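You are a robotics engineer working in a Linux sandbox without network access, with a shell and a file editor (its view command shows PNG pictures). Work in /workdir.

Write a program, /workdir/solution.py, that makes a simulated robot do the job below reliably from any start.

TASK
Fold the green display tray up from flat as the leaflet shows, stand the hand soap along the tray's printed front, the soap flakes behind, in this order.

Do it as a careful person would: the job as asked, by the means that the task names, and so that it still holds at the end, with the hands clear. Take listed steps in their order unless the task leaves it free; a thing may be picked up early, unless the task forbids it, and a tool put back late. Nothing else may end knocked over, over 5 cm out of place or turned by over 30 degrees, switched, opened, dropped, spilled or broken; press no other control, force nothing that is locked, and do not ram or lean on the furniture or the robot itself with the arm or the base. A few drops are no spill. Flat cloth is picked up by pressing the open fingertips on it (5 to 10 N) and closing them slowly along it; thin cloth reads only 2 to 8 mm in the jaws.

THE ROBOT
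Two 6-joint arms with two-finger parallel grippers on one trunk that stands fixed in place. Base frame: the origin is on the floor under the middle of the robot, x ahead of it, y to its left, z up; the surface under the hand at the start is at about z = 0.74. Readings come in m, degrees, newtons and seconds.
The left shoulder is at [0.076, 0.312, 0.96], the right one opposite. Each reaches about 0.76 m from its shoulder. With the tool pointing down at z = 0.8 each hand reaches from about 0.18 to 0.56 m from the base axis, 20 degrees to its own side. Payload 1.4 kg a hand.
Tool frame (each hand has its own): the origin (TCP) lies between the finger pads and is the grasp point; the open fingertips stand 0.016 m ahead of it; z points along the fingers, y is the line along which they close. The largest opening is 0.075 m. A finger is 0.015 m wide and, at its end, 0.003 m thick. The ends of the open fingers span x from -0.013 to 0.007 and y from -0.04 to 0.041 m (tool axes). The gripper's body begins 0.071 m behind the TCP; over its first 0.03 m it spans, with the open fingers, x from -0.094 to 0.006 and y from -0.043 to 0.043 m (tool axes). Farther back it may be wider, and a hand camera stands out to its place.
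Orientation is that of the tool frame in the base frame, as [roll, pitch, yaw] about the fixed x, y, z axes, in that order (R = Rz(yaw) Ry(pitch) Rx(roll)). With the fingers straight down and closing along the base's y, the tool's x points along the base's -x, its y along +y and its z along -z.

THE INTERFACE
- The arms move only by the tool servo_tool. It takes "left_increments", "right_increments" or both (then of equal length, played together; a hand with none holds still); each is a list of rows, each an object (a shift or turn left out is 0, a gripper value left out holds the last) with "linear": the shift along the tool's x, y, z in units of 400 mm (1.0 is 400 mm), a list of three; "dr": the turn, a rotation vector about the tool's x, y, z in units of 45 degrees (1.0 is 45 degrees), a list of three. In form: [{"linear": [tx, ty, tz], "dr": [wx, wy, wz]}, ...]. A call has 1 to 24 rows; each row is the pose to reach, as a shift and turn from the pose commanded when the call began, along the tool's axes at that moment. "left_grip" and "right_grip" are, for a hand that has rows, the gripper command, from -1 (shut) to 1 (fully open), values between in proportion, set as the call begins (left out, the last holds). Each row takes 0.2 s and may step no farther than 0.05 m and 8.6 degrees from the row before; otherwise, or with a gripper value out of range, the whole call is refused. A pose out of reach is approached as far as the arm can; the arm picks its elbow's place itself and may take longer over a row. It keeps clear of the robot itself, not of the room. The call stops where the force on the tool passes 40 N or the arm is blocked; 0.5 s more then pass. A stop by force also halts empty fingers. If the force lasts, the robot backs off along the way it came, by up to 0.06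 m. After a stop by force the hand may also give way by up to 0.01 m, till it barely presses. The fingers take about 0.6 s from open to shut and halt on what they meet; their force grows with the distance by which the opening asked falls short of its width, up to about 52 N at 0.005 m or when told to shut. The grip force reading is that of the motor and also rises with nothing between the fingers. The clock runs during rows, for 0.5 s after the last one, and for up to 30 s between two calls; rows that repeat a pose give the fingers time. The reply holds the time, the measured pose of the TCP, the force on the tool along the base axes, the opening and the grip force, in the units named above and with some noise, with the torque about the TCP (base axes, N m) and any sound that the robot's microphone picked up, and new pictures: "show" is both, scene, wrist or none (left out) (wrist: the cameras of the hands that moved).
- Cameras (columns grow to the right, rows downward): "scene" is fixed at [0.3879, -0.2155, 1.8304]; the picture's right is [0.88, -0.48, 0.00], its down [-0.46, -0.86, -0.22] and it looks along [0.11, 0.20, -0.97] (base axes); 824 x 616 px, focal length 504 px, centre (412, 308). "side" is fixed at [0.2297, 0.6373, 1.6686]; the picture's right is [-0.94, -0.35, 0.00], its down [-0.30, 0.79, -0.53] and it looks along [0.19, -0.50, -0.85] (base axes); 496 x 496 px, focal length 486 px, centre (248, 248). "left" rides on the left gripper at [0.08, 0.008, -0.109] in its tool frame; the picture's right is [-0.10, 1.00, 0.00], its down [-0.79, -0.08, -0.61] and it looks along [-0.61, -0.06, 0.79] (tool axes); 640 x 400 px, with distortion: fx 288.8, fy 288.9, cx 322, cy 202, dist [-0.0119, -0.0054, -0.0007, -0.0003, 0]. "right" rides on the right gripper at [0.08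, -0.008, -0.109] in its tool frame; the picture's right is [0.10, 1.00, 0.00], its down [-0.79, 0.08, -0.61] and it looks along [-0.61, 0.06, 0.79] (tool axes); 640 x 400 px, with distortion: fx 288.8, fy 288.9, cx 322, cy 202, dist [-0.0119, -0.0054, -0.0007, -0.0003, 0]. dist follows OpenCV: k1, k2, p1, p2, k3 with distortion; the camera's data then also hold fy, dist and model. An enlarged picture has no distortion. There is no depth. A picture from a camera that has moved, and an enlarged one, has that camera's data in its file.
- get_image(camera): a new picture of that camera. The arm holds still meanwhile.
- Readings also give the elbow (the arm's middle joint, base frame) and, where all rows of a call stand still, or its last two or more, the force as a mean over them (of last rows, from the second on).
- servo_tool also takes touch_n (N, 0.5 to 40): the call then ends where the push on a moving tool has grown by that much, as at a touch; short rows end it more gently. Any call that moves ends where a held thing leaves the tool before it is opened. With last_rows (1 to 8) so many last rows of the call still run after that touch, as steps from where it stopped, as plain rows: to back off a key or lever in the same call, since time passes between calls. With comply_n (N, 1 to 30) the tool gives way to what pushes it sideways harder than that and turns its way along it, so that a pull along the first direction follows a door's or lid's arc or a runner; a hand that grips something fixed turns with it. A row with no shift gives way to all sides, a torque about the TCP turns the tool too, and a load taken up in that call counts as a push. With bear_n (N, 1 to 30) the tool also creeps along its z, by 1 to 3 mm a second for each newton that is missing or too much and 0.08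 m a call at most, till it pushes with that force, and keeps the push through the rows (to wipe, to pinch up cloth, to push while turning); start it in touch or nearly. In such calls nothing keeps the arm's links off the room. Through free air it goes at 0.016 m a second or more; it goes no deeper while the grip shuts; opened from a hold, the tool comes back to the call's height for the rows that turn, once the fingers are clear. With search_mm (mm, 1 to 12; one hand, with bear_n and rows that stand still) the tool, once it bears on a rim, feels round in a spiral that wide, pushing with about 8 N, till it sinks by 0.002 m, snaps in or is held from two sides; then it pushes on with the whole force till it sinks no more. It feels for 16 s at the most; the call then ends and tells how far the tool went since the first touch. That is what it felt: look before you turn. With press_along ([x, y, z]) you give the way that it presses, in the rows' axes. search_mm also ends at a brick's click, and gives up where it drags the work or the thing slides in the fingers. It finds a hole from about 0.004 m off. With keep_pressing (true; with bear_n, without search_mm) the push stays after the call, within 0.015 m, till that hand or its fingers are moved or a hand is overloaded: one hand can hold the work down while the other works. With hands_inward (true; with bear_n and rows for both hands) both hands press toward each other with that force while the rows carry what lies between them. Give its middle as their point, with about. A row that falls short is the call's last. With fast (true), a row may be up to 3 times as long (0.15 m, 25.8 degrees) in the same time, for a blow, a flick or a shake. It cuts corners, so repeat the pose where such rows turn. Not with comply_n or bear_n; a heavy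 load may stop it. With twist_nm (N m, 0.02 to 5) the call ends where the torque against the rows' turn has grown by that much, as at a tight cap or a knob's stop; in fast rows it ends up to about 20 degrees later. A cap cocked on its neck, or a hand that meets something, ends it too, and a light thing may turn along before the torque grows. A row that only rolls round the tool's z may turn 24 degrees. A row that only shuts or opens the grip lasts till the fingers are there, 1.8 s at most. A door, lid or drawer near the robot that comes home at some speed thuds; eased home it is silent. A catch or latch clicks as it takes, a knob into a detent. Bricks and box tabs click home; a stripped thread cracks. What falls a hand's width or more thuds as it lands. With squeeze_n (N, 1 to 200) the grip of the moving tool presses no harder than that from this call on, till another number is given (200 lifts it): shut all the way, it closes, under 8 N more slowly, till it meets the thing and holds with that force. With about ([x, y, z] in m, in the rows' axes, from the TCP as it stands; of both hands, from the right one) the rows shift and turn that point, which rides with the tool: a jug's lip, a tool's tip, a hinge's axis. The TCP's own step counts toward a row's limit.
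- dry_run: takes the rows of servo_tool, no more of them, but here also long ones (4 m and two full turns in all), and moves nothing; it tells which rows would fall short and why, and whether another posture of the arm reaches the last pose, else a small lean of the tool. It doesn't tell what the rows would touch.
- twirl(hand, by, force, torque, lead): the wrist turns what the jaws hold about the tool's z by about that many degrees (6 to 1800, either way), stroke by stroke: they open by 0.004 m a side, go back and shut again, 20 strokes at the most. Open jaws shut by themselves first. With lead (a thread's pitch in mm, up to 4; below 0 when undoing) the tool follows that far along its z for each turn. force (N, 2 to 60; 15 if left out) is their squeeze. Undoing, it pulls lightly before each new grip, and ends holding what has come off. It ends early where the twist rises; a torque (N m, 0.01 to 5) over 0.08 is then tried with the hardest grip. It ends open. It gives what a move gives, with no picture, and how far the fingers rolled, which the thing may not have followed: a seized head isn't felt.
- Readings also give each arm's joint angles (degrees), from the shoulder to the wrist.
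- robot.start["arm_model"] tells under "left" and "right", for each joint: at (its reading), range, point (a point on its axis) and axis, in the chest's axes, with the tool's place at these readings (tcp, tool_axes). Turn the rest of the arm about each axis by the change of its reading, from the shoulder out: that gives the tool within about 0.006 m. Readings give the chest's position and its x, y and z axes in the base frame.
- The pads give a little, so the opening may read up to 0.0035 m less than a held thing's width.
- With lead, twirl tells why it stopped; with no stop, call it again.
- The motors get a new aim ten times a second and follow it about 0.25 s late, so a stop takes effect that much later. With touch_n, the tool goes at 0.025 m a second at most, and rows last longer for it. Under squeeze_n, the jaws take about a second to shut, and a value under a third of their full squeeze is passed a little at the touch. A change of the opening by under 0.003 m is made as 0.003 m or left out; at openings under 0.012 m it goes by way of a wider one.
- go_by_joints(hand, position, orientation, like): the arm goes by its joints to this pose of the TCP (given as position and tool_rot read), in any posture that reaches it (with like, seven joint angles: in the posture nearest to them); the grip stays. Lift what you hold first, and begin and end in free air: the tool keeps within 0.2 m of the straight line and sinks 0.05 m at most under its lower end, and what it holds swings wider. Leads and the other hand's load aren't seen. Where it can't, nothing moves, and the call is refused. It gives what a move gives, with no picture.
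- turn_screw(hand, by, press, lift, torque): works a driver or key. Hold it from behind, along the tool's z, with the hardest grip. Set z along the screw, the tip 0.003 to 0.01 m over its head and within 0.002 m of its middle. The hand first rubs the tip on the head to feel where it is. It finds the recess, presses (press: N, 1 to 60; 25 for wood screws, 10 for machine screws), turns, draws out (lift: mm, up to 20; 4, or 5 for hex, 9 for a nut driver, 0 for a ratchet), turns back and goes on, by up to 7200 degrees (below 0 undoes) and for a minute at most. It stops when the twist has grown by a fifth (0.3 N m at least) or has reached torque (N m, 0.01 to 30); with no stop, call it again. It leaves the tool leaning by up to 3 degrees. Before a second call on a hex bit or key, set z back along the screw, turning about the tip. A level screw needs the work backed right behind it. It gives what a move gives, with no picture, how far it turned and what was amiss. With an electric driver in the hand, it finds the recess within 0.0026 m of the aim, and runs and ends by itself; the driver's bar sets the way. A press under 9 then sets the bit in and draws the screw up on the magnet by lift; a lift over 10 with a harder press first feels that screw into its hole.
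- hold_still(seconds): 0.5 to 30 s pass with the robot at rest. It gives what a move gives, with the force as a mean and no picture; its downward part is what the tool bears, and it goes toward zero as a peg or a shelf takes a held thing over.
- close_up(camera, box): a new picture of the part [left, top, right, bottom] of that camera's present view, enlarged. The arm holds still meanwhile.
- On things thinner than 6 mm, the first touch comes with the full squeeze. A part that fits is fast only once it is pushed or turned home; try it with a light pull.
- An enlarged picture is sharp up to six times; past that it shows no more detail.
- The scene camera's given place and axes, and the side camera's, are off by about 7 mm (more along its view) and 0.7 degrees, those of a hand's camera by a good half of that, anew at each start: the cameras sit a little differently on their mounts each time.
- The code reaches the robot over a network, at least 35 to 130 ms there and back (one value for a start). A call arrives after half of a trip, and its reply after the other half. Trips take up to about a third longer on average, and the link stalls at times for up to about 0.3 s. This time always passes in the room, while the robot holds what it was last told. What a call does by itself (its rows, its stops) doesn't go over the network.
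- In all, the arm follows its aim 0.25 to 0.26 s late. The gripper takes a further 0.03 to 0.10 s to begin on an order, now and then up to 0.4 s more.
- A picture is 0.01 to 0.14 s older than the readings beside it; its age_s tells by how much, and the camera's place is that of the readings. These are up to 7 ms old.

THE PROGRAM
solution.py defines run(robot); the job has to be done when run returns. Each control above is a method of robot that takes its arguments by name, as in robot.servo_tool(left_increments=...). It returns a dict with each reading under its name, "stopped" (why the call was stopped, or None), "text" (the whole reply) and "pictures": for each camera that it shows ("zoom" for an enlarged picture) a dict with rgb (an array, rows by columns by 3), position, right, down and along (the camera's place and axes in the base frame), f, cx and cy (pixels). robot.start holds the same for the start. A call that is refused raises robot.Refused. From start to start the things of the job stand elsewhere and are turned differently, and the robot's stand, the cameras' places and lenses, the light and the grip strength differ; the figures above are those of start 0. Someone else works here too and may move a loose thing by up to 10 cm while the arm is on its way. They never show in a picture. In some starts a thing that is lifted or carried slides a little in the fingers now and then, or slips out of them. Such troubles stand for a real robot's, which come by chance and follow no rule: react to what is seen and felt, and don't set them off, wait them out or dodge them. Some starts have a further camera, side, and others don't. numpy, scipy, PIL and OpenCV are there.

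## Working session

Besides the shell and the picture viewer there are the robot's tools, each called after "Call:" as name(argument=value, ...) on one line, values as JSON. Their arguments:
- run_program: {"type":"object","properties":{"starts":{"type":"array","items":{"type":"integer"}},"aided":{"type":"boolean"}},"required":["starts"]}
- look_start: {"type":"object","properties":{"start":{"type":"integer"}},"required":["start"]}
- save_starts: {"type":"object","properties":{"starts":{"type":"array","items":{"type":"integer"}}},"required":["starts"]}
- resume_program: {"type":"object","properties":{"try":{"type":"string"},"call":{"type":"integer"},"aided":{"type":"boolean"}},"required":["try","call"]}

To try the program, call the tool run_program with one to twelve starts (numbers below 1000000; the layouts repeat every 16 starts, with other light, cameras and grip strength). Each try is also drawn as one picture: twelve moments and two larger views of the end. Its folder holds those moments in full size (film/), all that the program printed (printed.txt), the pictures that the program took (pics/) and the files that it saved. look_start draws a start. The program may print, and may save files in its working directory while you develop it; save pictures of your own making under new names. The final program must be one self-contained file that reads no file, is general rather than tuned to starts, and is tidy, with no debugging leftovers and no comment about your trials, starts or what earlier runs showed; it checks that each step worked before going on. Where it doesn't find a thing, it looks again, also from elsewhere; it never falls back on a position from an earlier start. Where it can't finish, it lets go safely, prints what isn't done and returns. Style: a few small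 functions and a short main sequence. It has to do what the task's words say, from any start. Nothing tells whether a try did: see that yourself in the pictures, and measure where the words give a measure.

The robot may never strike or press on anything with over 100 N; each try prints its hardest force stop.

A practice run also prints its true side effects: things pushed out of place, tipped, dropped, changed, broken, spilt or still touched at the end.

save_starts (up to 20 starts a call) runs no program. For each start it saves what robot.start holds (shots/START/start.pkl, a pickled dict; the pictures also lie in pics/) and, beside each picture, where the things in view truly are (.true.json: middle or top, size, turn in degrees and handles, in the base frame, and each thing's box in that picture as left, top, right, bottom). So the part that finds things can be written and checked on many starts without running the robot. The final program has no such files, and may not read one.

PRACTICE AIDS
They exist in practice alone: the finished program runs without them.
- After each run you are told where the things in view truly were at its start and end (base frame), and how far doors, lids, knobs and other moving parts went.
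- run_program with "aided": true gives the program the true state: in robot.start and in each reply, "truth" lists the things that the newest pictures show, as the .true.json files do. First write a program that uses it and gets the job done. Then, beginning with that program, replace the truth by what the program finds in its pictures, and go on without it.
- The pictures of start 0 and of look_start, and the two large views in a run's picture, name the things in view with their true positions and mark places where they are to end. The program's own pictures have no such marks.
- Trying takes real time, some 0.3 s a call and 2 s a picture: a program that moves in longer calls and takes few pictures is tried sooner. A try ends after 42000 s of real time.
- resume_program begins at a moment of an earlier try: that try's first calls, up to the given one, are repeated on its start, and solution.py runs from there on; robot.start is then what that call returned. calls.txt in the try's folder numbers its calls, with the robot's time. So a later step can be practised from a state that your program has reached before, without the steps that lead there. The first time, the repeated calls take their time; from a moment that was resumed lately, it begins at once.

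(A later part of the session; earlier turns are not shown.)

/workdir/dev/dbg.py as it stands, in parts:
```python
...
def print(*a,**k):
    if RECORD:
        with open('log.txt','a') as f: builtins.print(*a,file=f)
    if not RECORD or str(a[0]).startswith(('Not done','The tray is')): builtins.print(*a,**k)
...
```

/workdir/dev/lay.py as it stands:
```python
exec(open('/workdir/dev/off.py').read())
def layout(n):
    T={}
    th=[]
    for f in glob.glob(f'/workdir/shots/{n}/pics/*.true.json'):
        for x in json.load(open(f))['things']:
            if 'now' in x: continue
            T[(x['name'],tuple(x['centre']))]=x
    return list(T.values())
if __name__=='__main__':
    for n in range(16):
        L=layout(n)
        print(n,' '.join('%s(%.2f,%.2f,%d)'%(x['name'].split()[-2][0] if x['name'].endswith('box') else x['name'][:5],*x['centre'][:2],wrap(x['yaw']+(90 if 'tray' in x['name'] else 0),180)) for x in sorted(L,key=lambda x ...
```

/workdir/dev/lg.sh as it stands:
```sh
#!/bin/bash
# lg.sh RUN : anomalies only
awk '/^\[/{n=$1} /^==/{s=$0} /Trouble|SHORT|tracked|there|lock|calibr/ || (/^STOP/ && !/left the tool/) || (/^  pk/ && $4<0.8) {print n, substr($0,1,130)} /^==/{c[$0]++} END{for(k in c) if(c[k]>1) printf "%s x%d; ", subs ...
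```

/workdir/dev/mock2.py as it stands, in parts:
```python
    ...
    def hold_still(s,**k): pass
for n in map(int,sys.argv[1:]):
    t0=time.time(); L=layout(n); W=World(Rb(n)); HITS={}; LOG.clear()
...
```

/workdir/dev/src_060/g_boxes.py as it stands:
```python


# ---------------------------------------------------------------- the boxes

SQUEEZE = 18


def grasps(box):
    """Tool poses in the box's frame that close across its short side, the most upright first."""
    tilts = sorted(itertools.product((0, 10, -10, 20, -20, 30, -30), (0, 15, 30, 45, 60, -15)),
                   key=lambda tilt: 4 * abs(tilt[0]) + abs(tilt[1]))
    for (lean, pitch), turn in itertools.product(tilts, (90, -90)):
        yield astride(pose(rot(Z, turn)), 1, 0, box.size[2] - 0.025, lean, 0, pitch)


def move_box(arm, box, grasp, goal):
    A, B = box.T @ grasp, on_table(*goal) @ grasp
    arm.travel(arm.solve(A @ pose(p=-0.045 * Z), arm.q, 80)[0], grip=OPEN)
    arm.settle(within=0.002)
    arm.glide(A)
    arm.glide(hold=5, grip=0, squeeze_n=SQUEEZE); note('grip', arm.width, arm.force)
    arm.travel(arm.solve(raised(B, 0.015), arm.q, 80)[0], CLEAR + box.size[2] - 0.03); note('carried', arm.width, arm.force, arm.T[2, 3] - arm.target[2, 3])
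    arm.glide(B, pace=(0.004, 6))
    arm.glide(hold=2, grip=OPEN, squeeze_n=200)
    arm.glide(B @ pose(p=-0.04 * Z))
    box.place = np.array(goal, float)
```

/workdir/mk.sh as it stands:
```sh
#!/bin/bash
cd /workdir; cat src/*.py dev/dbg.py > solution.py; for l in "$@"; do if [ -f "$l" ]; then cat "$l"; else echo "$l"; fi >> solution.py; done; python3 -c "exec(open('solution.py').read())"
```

Call:
run_program(starts=[37,39,45,32,18,19], aided=true)

```text
start 37: the program ran to its end; ended at 2405 s after 1021 calls; force stops 0; side effects: none; picture: runs/078_start37/film.png
truly, at the start (base frame, m): green display tray middle [0.484, 0.096, 0.741], turned -95.0 degrees; hand soap box middle [0.556, 0.49, 0.78], turned -2.0 degrees; hand soap box middle [0.672, 0.389, 0.78], turned 81.0 degrees; hand soap box middle [0.625, 0.278, 0.78], turned 4.0 degrees; soap flakes box middle [0.449, -0.255, 0.802], turned -98.0 degrees; soap flakes box middle [0.698, -0.195, 0.802], turned 97.0 degrees; green display tray right front ear middle [0.387, -0.029, 0.741], turned to 0.0 degrees (shut 90.0, open 0.0); green display tray front wall middle [0.396, 0.103, 0.741], turned to 0.0 degrees (shut 90.0, open 0.0); green display tray right wall top middle [0.471, -0.068, 0.741], turned to 0.0 degrees (shut 90.0, open 0.0); green display tray right outer wall middle [0.473, -0.039, 0.741], turned to 0.0 degrees (shut 90.0, open 0.0); green display tray right inner wall middle [0.469, -0.098, 0.741], turned to 0.0 degrees (shut 90.0, open 0.0); green display tray right back ear middle [0.56, -0.042, 0.741], turned to 0.0 degrees (shut 90.0, open 0.0); green display tray left front ear middle [0.408, 0.234, 0.741], turned to 0.0 degrees (shut 90.0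, open 0.0); green display tray back wall middle [0.572, 0.089, 0.741], turned to 0.0 degrees (shut 90.0, open 0.0); green display tray left inner wall middle [0.499, 0.29, 0.741], turned to 0.0 degrees (shut 90.0, open 0.0); green display tray left wall top middle [0.497, 0.26, 0.741], turned to 0.0 degrees (shut 90.0, open 0.0)
truly, at the end (base frame, m): green display tray middle [0.433, 0.031, 0.741], turned -91.0 degrees; hand soap box middle [0.402, 0.024, 0.783], turned -91.0 degrees; hand soap box middle [0.571, -0.509, 0.78], turned 158.0 degrees; hand soap box middle [0.437, 0.511, 0.78], turned 30.0 degrees; soap flakes box middle [0.443, -0.54, 0.802], turned 147.0 degrees; soap flakes box middle [0.698, -0.195, 0.802], turned 97.0 degrees; green display tray left wall top middle [0.435, 0.136, 0.794], turned to 93.3 degrees (shut 90.0, open 0.0); green display tray left outer wall middle [0.435, 0.14, 0.768], turned to 89.5 degrees (shut 90.0, open 0.0); green display tray right inner wall middle [0.431, -0.108, 0.803], turned to 29.5 degrees (shut 90.0, open 0.0); green display tray left front ear middle [0.4, 0.137, 0.767], turned to 89.5 degrees (shut 90.0, open 0.0); green display tray left inner wall middle [0.435, 0.133, 0.768], turned to 85.9 degrees (shut 90.0, open 0.0); green display tray left back ear middle [0.47, 0.136, 0.767], turned to 89.5 degrees (shut 90.0, open 0.0); green display tray right wall top middle [0.431, -0.12, 0.777], turned to 50.2 degrees (shut 90.0, open 0.0); green display tray right outer wall middle [0.431, -0.098, 0.757], turned to 37.0 degrees (shut 90.0, open 0.0); green display tray right front ear middle [0.397, -0.076, 0.767], turned to 84.9 degrees (shut 90.0, open 0.0); green display tray right back ear middle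 [0.467, -0.077, 0.767], turned to 83.5 degrees (shut 90.0, open 0.0)
truly, parts that move: green display tray right front ear turns from 90 (shut) to 0 (open) degrees: 0 at the start, -3.8 to 172 on the way, 84.9 at the end; green display tray front wall turns from 90 (shut) to 0 (open) degrees: 0 at the start, 0 to 137.4 on the way, 89.5 at the end; green display tray right wall top turns from 90 (shut) to 0 (open) degrees: 0 at the start, -3 to 90.7 on the way, 50.2 at the end; green display tray right outer wall turns from 90 (shut) to 0 (open) degrees: 0 at the start, -0.2 to 89.4 on the way, 37 at the end; green display tray right inner wall turns from 90 (shut) to 0 (open) degrees: 0 at the start, 0 to 49.9 on the way, 29.5 at the end; green display tray right back ear turns from 90 (shut) to 0 (open) degrees: 0 at the start, -6.7 to 172 on the way, 83.5 at the end; green display tray left front ear turns from 90 (shut) to 0 (open) degrees: 0 at the start, -3.8 to 172 on the way, 89.5 at the end; green display tray back wall turns from 90 (shut) to 0 (open) degrees: 0 at the start, 0 to 139.5 on the way, 88.4 at the end
Not done: roll the left end over; press the left end home; roll the right end over; press the right end home; stand soap box 1 in the tray; stand soap box 2 in the tray; stand soap box 3 in the tray; stand flakes box 1 in the tray; stand flakes box 2 in the tray

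start 39: the program ran to its end; ended at 2077 s after 886 calls; force stops 0; side effects: none; picture: runs/078_start39/film.png
truly, at the start (base frame, m): green display tray middle [0.408, -0.085, 0.741], turned 93.0 degrees; hand soap box middle [0.293, 0.23, 0.78], turned 80.0 degrees; hand soap box middle [0.393, 0.282, 0.78], turned 0.0 degrees; hand soap box middle [0.541, 0.243, 0.78], turned 36.0 degrees; soap flakes box middle [0.334, -0.371, 0.802], turned 8.0 degrees; soap flakes box middle [0.552, -0.313, 0.802], turned -80.0 degrees; green display tray left back ear middle [0.329, -0.222, 0.741], turned to 0.0 degrees (shut 90.0, open 0.0); green display tray back wall middle [0.32, -0.09, 0.741], turned to 0.0 degrees (shut 90.0, open 0.0); green display tray left outer wall middle [0.416, -0.22, 0.741], turned to 0.0 degrees (shut 90.0, open 0.0); green display tray left wall top middle [0.417, -0.249, 0.741], turned to 0.0 degrees (shut 90.0, open 0.0); green display tray left inner wall middle [0.419, -0.279, 0.741], turned to 0.0 degrees (shut 90.0, open 0.0); green display tray left front ear middle [0.502, -0.212, 0.741], turned to 0.0 degrees (shut 90.0, open 0.0); green display tray right back ear middle [0.313, 0.042, 0.741], turned to 0.0 degrees (shut 90.0, open 0.0); green display tray front wall middle [0.496, -0.08, 0.741], turned to 0.0 degrees (shut 90.0, open 0.0); green display tray right outer wall middle [0.399, 0.05, 0.741], turned to 0.0 degrees (shut 90.0, open 0.0); green display tray right wall top middle [0.398, 0.08, 0.741], turned to 0.0 degrees (shut 90.0, open 0.0)
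truly, at the end (base frame, m): green display tray middle [0.389, 0.001, 0.741], turned 92.0 degrees; hand soap box middle [0.421, 0.066, 0.783], turned -88.0 degrees; hand soap box middle [0.423, -0.001, 0.783], turned -88.0 degrees; hand soap box middle [0.425, -0.066, 0.783], turned -88.0 degrees; soap flakes box middle [0.362, -0.051, 0.805], turned 92.0 degrees; soap flakes box middle [0.363, 0.053, 0.805], turned -88.0 degrees; green display tray left wall top middle [0.392, -0.104, 0.794], turned to 93.6 degrees (shut 90.0, open 0.0); green display tray right wall top middle [0.386, 0.107, 0.795], turned to 86.5 degrees (shut 90.0, open 0.0); green display tray left back ear middle [0.358, -0.105, 0.767], turned to 89.5 degrees (shut 90.0, open 0.0); green display tray left outer wall middle [0.392, -0.107, 0.768], turned to 89.5 degrees (shut 90.0, open 0.0); green display tray right back ear middle [0.351, 0.105, 0.767], turned to 89.5 degrees (shut 90.0, open 0.0); green display tray right outer wall middle [0.386, 0.11, 0.768], turned to 89.5 degrees (shut 90.0, open 0.0); green display tray left inner wall middle [0.392, -0.1, 0.768], turned to 85.6 degrees (shut 90.0, open 0.0); green display tray right inner wall middle [0.386, 0.103, 0.769], turned to 92.8 degrees (shut 90.0, open 0.0); green display tray left front ear middle [0.427, -0.103, 0.767], turned to 89.5 degrees (shut 90.0, open 0.0); green display tray right front ear middle [0.42, 0.108, 0.767], turned to 89.5 degrees (shut 90.0, open 0.0)
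truly, parts that move: green display tray left back ear turns from 90 (shut) to 0 (open) degrees: 0 at the start, -4.5 to 172 on the way, 89.5 at the end; green display tray back wall turns from 90 (shut) to 0 (open) degrees: 0 at the start, 0 to 137.9 on the way, 89.4 at the end; green display tray left outer wall turns from 90 (shut) to 0 (open) degrees: 0 at the start, -0.8 to 89.8 on the way, 89.5 at the end; green display tray left wall top turns from 90 (shut) to 0 (open) degrees: 0 at the start, -4.2 to 98.1 on the way, 93.6 at the end; green display tray left inner wall turns from 90 (shut) to 0 (open) degrees: 0 at the start, 0 to 108.4 on the way, 85.6 at the end; green display tray left front ear turns from 90 (shut) to 0 (open) degrees: 0 at the start, -7.6 to 172 on the way, 89.5 at the end; green display tray right back ear turns from 90 (shut) to 0 (open) degrees: 0 at the start, -4.5 to 172 on the way, 89.5 at the end; green display tray front wall turns from 90 (shut) to 0 (open) degrees: 0 at the start, 0 to 140 on the way, 89.4 at the end
The tray is folded and filled.

start 45: the program ran to its end; ended at 3046 s after 1128 calls; force stops 1, the hardest at 40 N; side effects: none; picture: runs/078_start45/film.png
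truly, at the start (base frame, m): green display tray middle [0.462, 0.059, 0.741], turned -24.0 degrees; hand soap box middle [0.631, 0.325, 0.78], turned 54.0 degrees; hand soap box middle [0.399, 0.346, 0.78], turned -80.0 degrees; hand soap box middle [0.516, 0.289, 0.78], turned -154.0 degrees; soap flakes box middle [0.387, -0.251, 0.802], turned 140.0 degrees; soap flakes box middle [0.711, -0.387, 0.802], turned 78.0 degrees; green display tray front wall middle [0.426, -0.022, 0.741], turned to 0.0 degrees (shut 90.0, open 0.0); green display tray left front ear middle [0.306, 0.034, 0.741], turned to 0.0 degrees (shut 90.0, open 0.0); green display tray left outer wall middle [0.339, 0.114, 0.741], turned to 0.0 degrees (shut 90.0, open 0.0); green display tray left wall top middle [0.311, 0.126, 0.741], turned to -0.0 degrees (shut 90.0, open 0.0); green display tray right front ear middle [0.547, -0.074, 0.741], turned to 0.0 degrees (shut 90.0, open 0.0); green display tray left inner wall middle [0.285, 0.138, 0.741], turned to -0.0 degrees (shut 90.0, open 0.0); green display tray right outer wall middle [0.585, 0.003, 0.741], turned to 0.0 degrees (shut 90.0, open 0.0); green display tray left back ear middle [0.377, 0.192, 0.741], turned to 0.0 degrees (shut 90.0, open 0.0); green display tray back wall middle [0.498, 0.139, 0.741], turned to 0.0 degrees (shut 90.0, open 0.0); green display tray right wall top middle [0.612, -0.009, 0.741], turned to 0.0 degrees (shut 90.0, open 0.0)
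truly, at the end (base frame, m): green display tray middle [0.419, 0.026, 0.741], turned -52.0 degrees; hand soap box middle [0.631, 0.325, 0.78], turned 54.0 degrees; hand soap box middle [0.397, 0.527, 0.78], turned -147.0 degrees; hand soap box middle [0.502, 0.516, 0.78], turned -154.0 degrees; soap flakes box middle [0.402, -0.527, 0.802], turned 145.0 degrees; soap flakes box middle [0.711, -0.387, 0.802], turned 78.0 degrees; green display tray left back ear middle [0.407, 0.184, 0.742], turned to 0.6 degrees (shut 90.0, open 0.0); green display tray left inner wall middle [0.3, 0.179, 0.742], turned to -0.0 degrees (shut 90.0, open 0.0); green display tray left wall top middle [0.318, 0.156, 0.742], turned to -0.0 degrees (shut 90.0, open 0.0); green display tray back wall middle [0.489, 0.08, 0.742], turned to 0.0 degrees (shut 90.0, open 0.0); green display tray left outer wall middle [0.336, 0.133, 0.742], turned to 0.2 degrees (shut 90.0, open 0.0); green display tray left front ear middle [0.286, 0.09, 0.766], turned to -0.9 degrees (shut 90.0, open 0.0)
truly, parts that move: green display tray front wall turns from 90 (shut) to 0 (open) degrees: 0 at the start, 0 to 136.6 on the way, 80.2 at the end; green display tray left front ear turns from 90 (shut) to 0 (open) degrees: 0 at the start, -2.7 to 0.6 on the way, -0.9 at the end; green display tray left outer wall turns from 90 (shut) to 0 (open) degrees: 0 at the start, 0 to 0.4 on the way, 0.2 at the end; green display tray left wall top turns from 90 (shut) to 0 (open) degrees: -0 at the start, -0.1 to -0 on the way, -0 at the end; green display tray right front ear turns from 90 (shut) to 0 (open) degrees: 0 at the start, -2.7 to 0.1 on the way, -1 at the end; green display tray left inner wall turns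 from 90 (shut) to 0 (open) degrees: -0 at the start, -0 to -0 on the way, -0 at the end; green display tray right outer wall turns from 90 (shut) to 0 (open) degrees: 0 at the start, 0 to 0.2 on the way, 0.2 at the end; green display tray left back ear turns from 90 (shut) to 0 (open) degrees: 0 at the start, 0 to 0.6 on the way, 0.6 at the end
Not done: raise the far wall; find the printed front; fold the left ears in; fold the right ears in; roll the left end over; press the left end home; roll the right end over; press the right end home; stand soap box 1 in the tray; stand soap box 2 in the tray; stand soap box 3 in the tray; stand flakes box 1 in the tray; stand flakes box 2 in the tray

start 32: the program ran to its end; ended at 1634 s after 716 calls; force stops 2, the hardest at 40 N; side effects: none; picture: runs/078_start32/film.png
truly, at the start (base frame, m): green display tray middle [0.485, 0.008, 0.741], turned -120.0 degrees; hand soap box middle [0.682, 0.291, 0.78], turned 11.0 degrees; hand soap box middle [0.484, 0.297, 0.78], turned -78.0 degrees; hand soap box middle [0.463, 0.451, 0.78], turned 28.0 degrees; soap flakes box middle [0.411, -0.279, 0.802], turned 106.0 degrees; soap flakes box middle [0.633, -0.306, 0.802], turned 153.0 degrees; green display tray right inner wall middle [0.389, -0.16, 0.741], turned to 0.0 degrees (shut 90.0, open 0.0); green display tray right wall top middle [0.403, -0.135, 0.741], turned to 0.0 degrees (shut 90.0, open 0.0); green display tray left front ear middle [0.476, 0.166, 0.741], turned to 0.0 degrees (shut 90.0, open 0.0)
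truly, at the end (base frame, m): green display tray middle [0.442, -0.014, 0.741], turned -93.0 degrees; hand soap box middle [0.684, 0.302, 0.78], turned 8.0 degrees; hand soap box middle [0.397, 0.598, 0.78], turned -136.0 degrees; hand soap box middle [0.465, 0.51, 0.78], turned 28.0 degrees; soap flakes box middle [0.423, -0.536, 0.802], turned -33.0 degrees; soap flakes box middle [0.631, -0.306, 0.802], turned 155.0 degrees; green display tray left inner wall middle [0.449, 0.11, 0.809], turned to 30.9 degrees (shut 90.0, open 0.0); green display tray left wall top middle [0.45, 0.127, 0.786], turned to 48.7 degrees (shut 90.0, open 0.0); green display tray right front ear middle [0.398, -0.118, 0.77], turned to 87.1 degrees (shut 90.0, open 0.0); green display tray left front ear middle [0.41, 0.095, 0.77], turned to 86.4 degrees (shut 90.0, open 0.0); green display tray right inner wall middle [0.43, -0.208, 0.742], turned to 0.0 degrees (shut 90.0, open 0.0); green display tray left outer wall middle [0.449, 0.111, 0.762], turned to 50.6 degrees (shut 90.0, open 0.0); green display tray right wall top middle [0.432, -0.178, 0.742], turned to 0.0 degrees (shut 90.0, open 0.0); green display tray right back ear middle [0.473, -0.122, 0.77], turned to 87.1 degrees (shut 90.0, open 0.0); green display tray right outer wall middle [0.434, -0.148, 0.742], turned to 0.0 degrees (shut 90.0, open 0.0); green display tray left back ear middle [0.485, 0.09, 0.77], turned to 87.9 degrees (shut 90.0, open 0.0)
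truly, parts that move: green display tray right inner wall turns from 90 (shut) to 0 (open) degrees: 0 at the start, 0 to 0 on the way, 0 at the end; green display tray right wall top turns from 90 (shut) to 0 (open) degrees: 0 at the start, 0 to 0 on the way, 0 at the end; green display tray left front ear turns from 90 (shut) to 0 (open) degrees: 0 at the start, -3.6 to 172 on the way, 86.4 at the end; green display tray left inner wall turns from 90 (shut) to 0 (open) degrees: 0 at the start, 0 to 57 on the way, 30.9 at the end; green display tray left wall top turns from 90 (shut) to 0 (open) degrees: 0 at the start, -1 to 84.5 on the way, 48.7 at the end; green display tray left outer wall turns from 90 (shut) to 0 (open) degrees: 0 at the start, -0.1 to 90.3 on the way, 50.6 at the end; green display tray front wall turns from 90 (shut) to 0 (open) degrees: 0 at the start, 0 to 137.3 on the way, 82 at the end; green display tray left back ear turns from 90 (shut) to 0 (open) degrees: 0 at the start, -7.6 to 172 on the way, 87.9 at the end
Not done: roll the left end over; press the left end home; roll the right end over; press the right end home; stand soap box 1 in the tray; stand soap box 2 in the tray; stand soap box 3 in the tray; stand flakes box 1 in the tray; stand flakes box 2 in the tray

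start 18: the program ran to its end; ended at 1668 s after 716 calls; force stops 0; side effects: none; picture: runs/078_start18/film.png
truly, at the start (base frame, m): green display tray middle [0.398, -0.09, 0.741], turned -134.0 degrees; hand soap box middle [0.374, 0.274, 0.78], turned -84.0 degrees; hand soap box middle [0.575, 0.324, 0.78], turned 49.0 degrees; hand soap box middle [0.267, 0.352, 0.78], turned -133.0 degrees; soap flakes box middle [0.313, -0.49, 0.802], turned 79.0 degrees; soap flakes box middle [0.432, -0.392, 0.802], turned -40.0 degrees; green display tray right back ear middle [0.369, -0.245, 0.741], turned to 0.0 degrees (shut 90.0, open 0.0); green display tray right outer wall middle [0.304, -0.187, 0.741], turned to 0.0 degrees (shut 90.0, open 0.0); green display tray right wall top middle [0.283, -0.208, 0.741], turned to 0.0 degrees (shut 90.0, open 0.0); green display tray right inner wall middle [0.263, -0.229, 0.741], turned to 0.0 degrees (shut 90.0, open 0.0); green display tray back wall middle [0.462, -0.151, 0.741], turned to 0.0 degrees (shut 90.0, open 0.0); green display tray front wall middle [0.335, -0.029, 0.741], turned to 0.0 degrees (shut 90.0, open 0.0); green display tray right front ear middle [0.244, -0.124, 0.741], turned to 0.0 degrees (shut 90.0, open 0.0); green display tray left front ear middle [0.428, 0.065, 0.741], turned to 0.0 degrees (shut 90.0, open 0.0); green display tray left outer wall middle [0.492, 0.007, 0.741], turned to 0.0 degrees (shut 90.0, open 0.0); green display tray left back ear middle [0.552, -0.055, 0.741], turned to 0.0 degrees (shut 90.0, open 0.0)
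truly, at the end (base frame, m): green display tray middle [0.377, -0.007, 0.741], turned -90.0 degrees; hand soap box middle [0.343, -0.01, 0.783], turned 90.0 degrees; hand soap box middle [0.348, -0.075, 0.783], turned -91.0 degrees; hand soap box middle [0.343, 0.059, 0.783], turned 90.0 degrees; soap flakes box middle [0.406, -0.058, 0.805], turned 88.0 degrees; soap flakes box middle [0.407, 0.04, 0.805], turned 89.0 degrees; green display tray right wall top middle [0.377, -0.112, 0.794], turned to 94.5 degrees (shut 90.0, open 0.0); green display tray left wall top middle [0.377, 0.098, 0.794], turned to 92.4 degrees (shut 90.0, open 0.0); green display tray right outer wall middle [0.377, -0.115, 0.768], turned to 89.5 degrees (shut 90.0, open 0.0); green display tray right inner wall middle [0.377, -0.108, 0.768], turned to 84.7 degrees (shut 90.0, open 0.0); green display tray left front ear middle [0.343, 0.098, 0.767], turned to 89.5 degrees (shut 90.0, open 0.0); green display tray left outer wall middle [0.377, 0.102, 0.768], turned to 89.5 degrees (shut 90.0, open 0.0); green display tray left inner wall middle [0.377, 0.095, 0.768], turned to 86.8 degrees (shut 90.0, open 0.0); green display tray right back ear middle [0.412, -0.112, 0.767], turned to 89.5 degrees (shut 90.0, open 0.0); green display tray left back ear middle [0.412, 0.098, 0.767], turned to 89.5 degrees (shut 90.0, open 0.0); green display tray front wall middle [0.315, -0.007, 0.768], turned to 89.4 degrees (shut 90.0, open 0.0)
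truly, parts that move: green display tray right back ear turns from 90 (shut) to 0 (open) degrees: 0 at the start, -8.7 to 163.6 on the way, 89.5 at the end; green display tray right outer wall turns from 90 (shut) to 0 (open) degrees: 0 at the start, -0.3 to 90.5 on the way, 89.5 at the end; green display tray right wall top turns from 90 (shut) to 0 (open) degrees: 0 at the start, -3.6 to 98.8 on the way, 94.5 at the end; green display tray right inner wall turns from 90 (shut) to 0 (open) degrees: 0 at the start, 0 to 96.7 on the way, 84.7 at the end; green display tray back wall turns from 90 (shut) to 0 (open) degrees: 0 at the start, 0 to 140.6 on the way, 89.4 at the end; green display tray front wall turns from 90 (shut) to 0 (open) degrees: 0 at the start, 0 to 139.7 on the way, 89.4 at the end; green display tray right front ear turns from 90 (shut) to 0 (open) degrees: 0 at the start, -6.8 to 163.5 on the way, 89.5 at the end; green display tray left front ear turns from 90 (shut) to 0 (open) degrees: 0 at the start, -6.8 to 166.1 on the way, 89.5 at the end
The tray is folded and filled.

start 19: the program ran to its end; ended at 13638 s after 5114 calls; force stops 6, the hardest at 48 N; side effects: none; picture: runs/078_start19/film.png
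truly, at the start (base frame, m): green display tray middle [0.453, -0.136, 0.741], turned 52.0 degrees; hand soap box middle [0.331, 0.129, 0.78], turned -178.0 degrees; hand soap box middle [0.495, 0.319, 0.78], turned -72.0 degrees; hand soap box middle [0.412, 0.243, 0.78], turned -175.0 degrees; soap flakes box middle [0.554, -0.442, 0.802], turned -125.0 degrees; soap flakes box middle [0.334, -0.47, 0.802], turned 17.0 degrees; green display tray left back ear middle [0.303, -0.186, 0.741], turned to 0.0 degrees (shut 90.0, open 0.0); green display tray left outer wall middle [0.369, -0.242, 0.741], turned to 0.0 degrees (shut 90.0, open 0.0); green display tray left wall top middle [0.351, -0.265, 0.741], turned to 0.0 degrees (shut 90.0, open 0.0); green display tray left inner wall middle [0.332, -0.288, 0.741], turned to 0.0 degrees (shut 90.0, open 0.0); green display tray back wall middle [0.384, -0.081, 0.741], turned to 0.0 degrees (shut 90.0, open 0.0); green display tray left front ear middle [0.439, -0.293, 0.741], turned to 0.0 degrees (shut 90.0, open 0.0); green display tray front wall middle [0.522, -0.19, 0.741], turned to 0.0 degrees (shut 90.0, open 0.0); green display tray right back ear middle [0.467, 0.022, 0.741], turned to 0.0 degrees (shut 90.0, open 0.0); green display tray right outer wall middle [0.537, -0.03, 0.741], turned to 0.0 degrees (shut 90.0, open 0.0); green display tray right wall top middle [0.555, -0.006, 0.741], turned to 0.0 degrees (shut 90.0, open 0.0)
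truly, at the end (base frame, m): green display tray middle [0.392, -0.004, 0.741], turned 88.0 degrees; hand soap box middle [0.293, 0.143, 0.78], turned -174.0 degrees; hand soap box middle [0.489, 0.328, 0.78], turned -72.0 degrees; hand soap box middle [0.469, 0.25, 0.766], turned 167.0 degrees; soap flakes box middle [0.554, -0.442, 0.802], turned -125.0 degrees; soap flakes box middle [0.344, -0.53, 0.802], turned -43.0 degrees; green display tray right back ear middle [0.332, 0.13, 0.767], turned to 1.3 degrees (shut 90.0, open 0.0); green display tray right inner wall middle [0.398, 0.189, 0.748], turned to 13.5 degrees (shut 90.0, open 0.0); green display tray right wall top middle [0.397, 0.161, 0.742], turned to -0.1 degrees (shut 90.0, open 0.0); green display tray right outer wall middle [0.396, 0.131, 0.742], turned to 0.1 degrees (shut 90.0, open 0.0); green display tray right front ear middle [0.439, 0.101, 0.774], turned to 87.5 degrees (shut 90.0, open 0.0); green display tray back wall middle [0.327, -0.002, 0.768], turned to 82.8 degrees (shut 90.0, open 0.0); green display tray front wall middle [0.462, -0.006, 0.767], turned to 70.5 degrees (shut 90.0, open 0.0); green display tray left back ear middle [0.351, -0.109, 0.77], turned to 87.5 degrees (shut 90.0, open 0.0); green display tray left front ear middle [0.433, -0.111, 0.774], turned to 87.4 degrees (shut 90.0, open 0.0)
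truly, parts that move: green display tray left back ear turns from 90 (shut) to 0 (open) degrees: 0 at the start, -3.7 to 172 on the way, 87.5 at the end; green display tray left outer wall turns from 90 (shut) to 0 (open) degrees: 0 at the start, -2.6 to 0.4 on the way, 0.2 at the end; green display tray left wall top turns from 90 (shut) to 0 (open) degrees: 0 at the start, 0 to 2.3 on the way, 0.9 at the end; green display tray left inner wall turns from 90 (shut) to 0 (open) degrees: 0 at the start, 0 to 0 on the way, -0 at the end; green display tray back wall turns from 90 (shut) to 0 (open) degrees: 0 at the start, 0 to 137.3 on the way, 82.8 at the end; green display tray left front ear turns from 90 (shut) to 0 (open) degrees: 0 at the start, -9.6 to 172 on the way, 87.4 at the end; green display tray front wall turns from 90 (shut) to 0 (open) degrees: 0 at the start, 0 to 141 on the way, 70.5 at the end; green display tray right back ear turns from 90 (shut) to 0 (open) degrees: 0 at the start, -3.7 to 2.3 on the way, 1.3 at the end
Not done: raise the far wall; find the printed front; fold the left ears in; fold the right ears in; roll the left end over; press the left end home; roll the right end over; press the right end home; stand soap box 1 in the tray; stand soap box 2 in the tray; stand soap box 3 in the tray; stand flakes box 1 in the tray; stand flakes box 2 in the tray
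```

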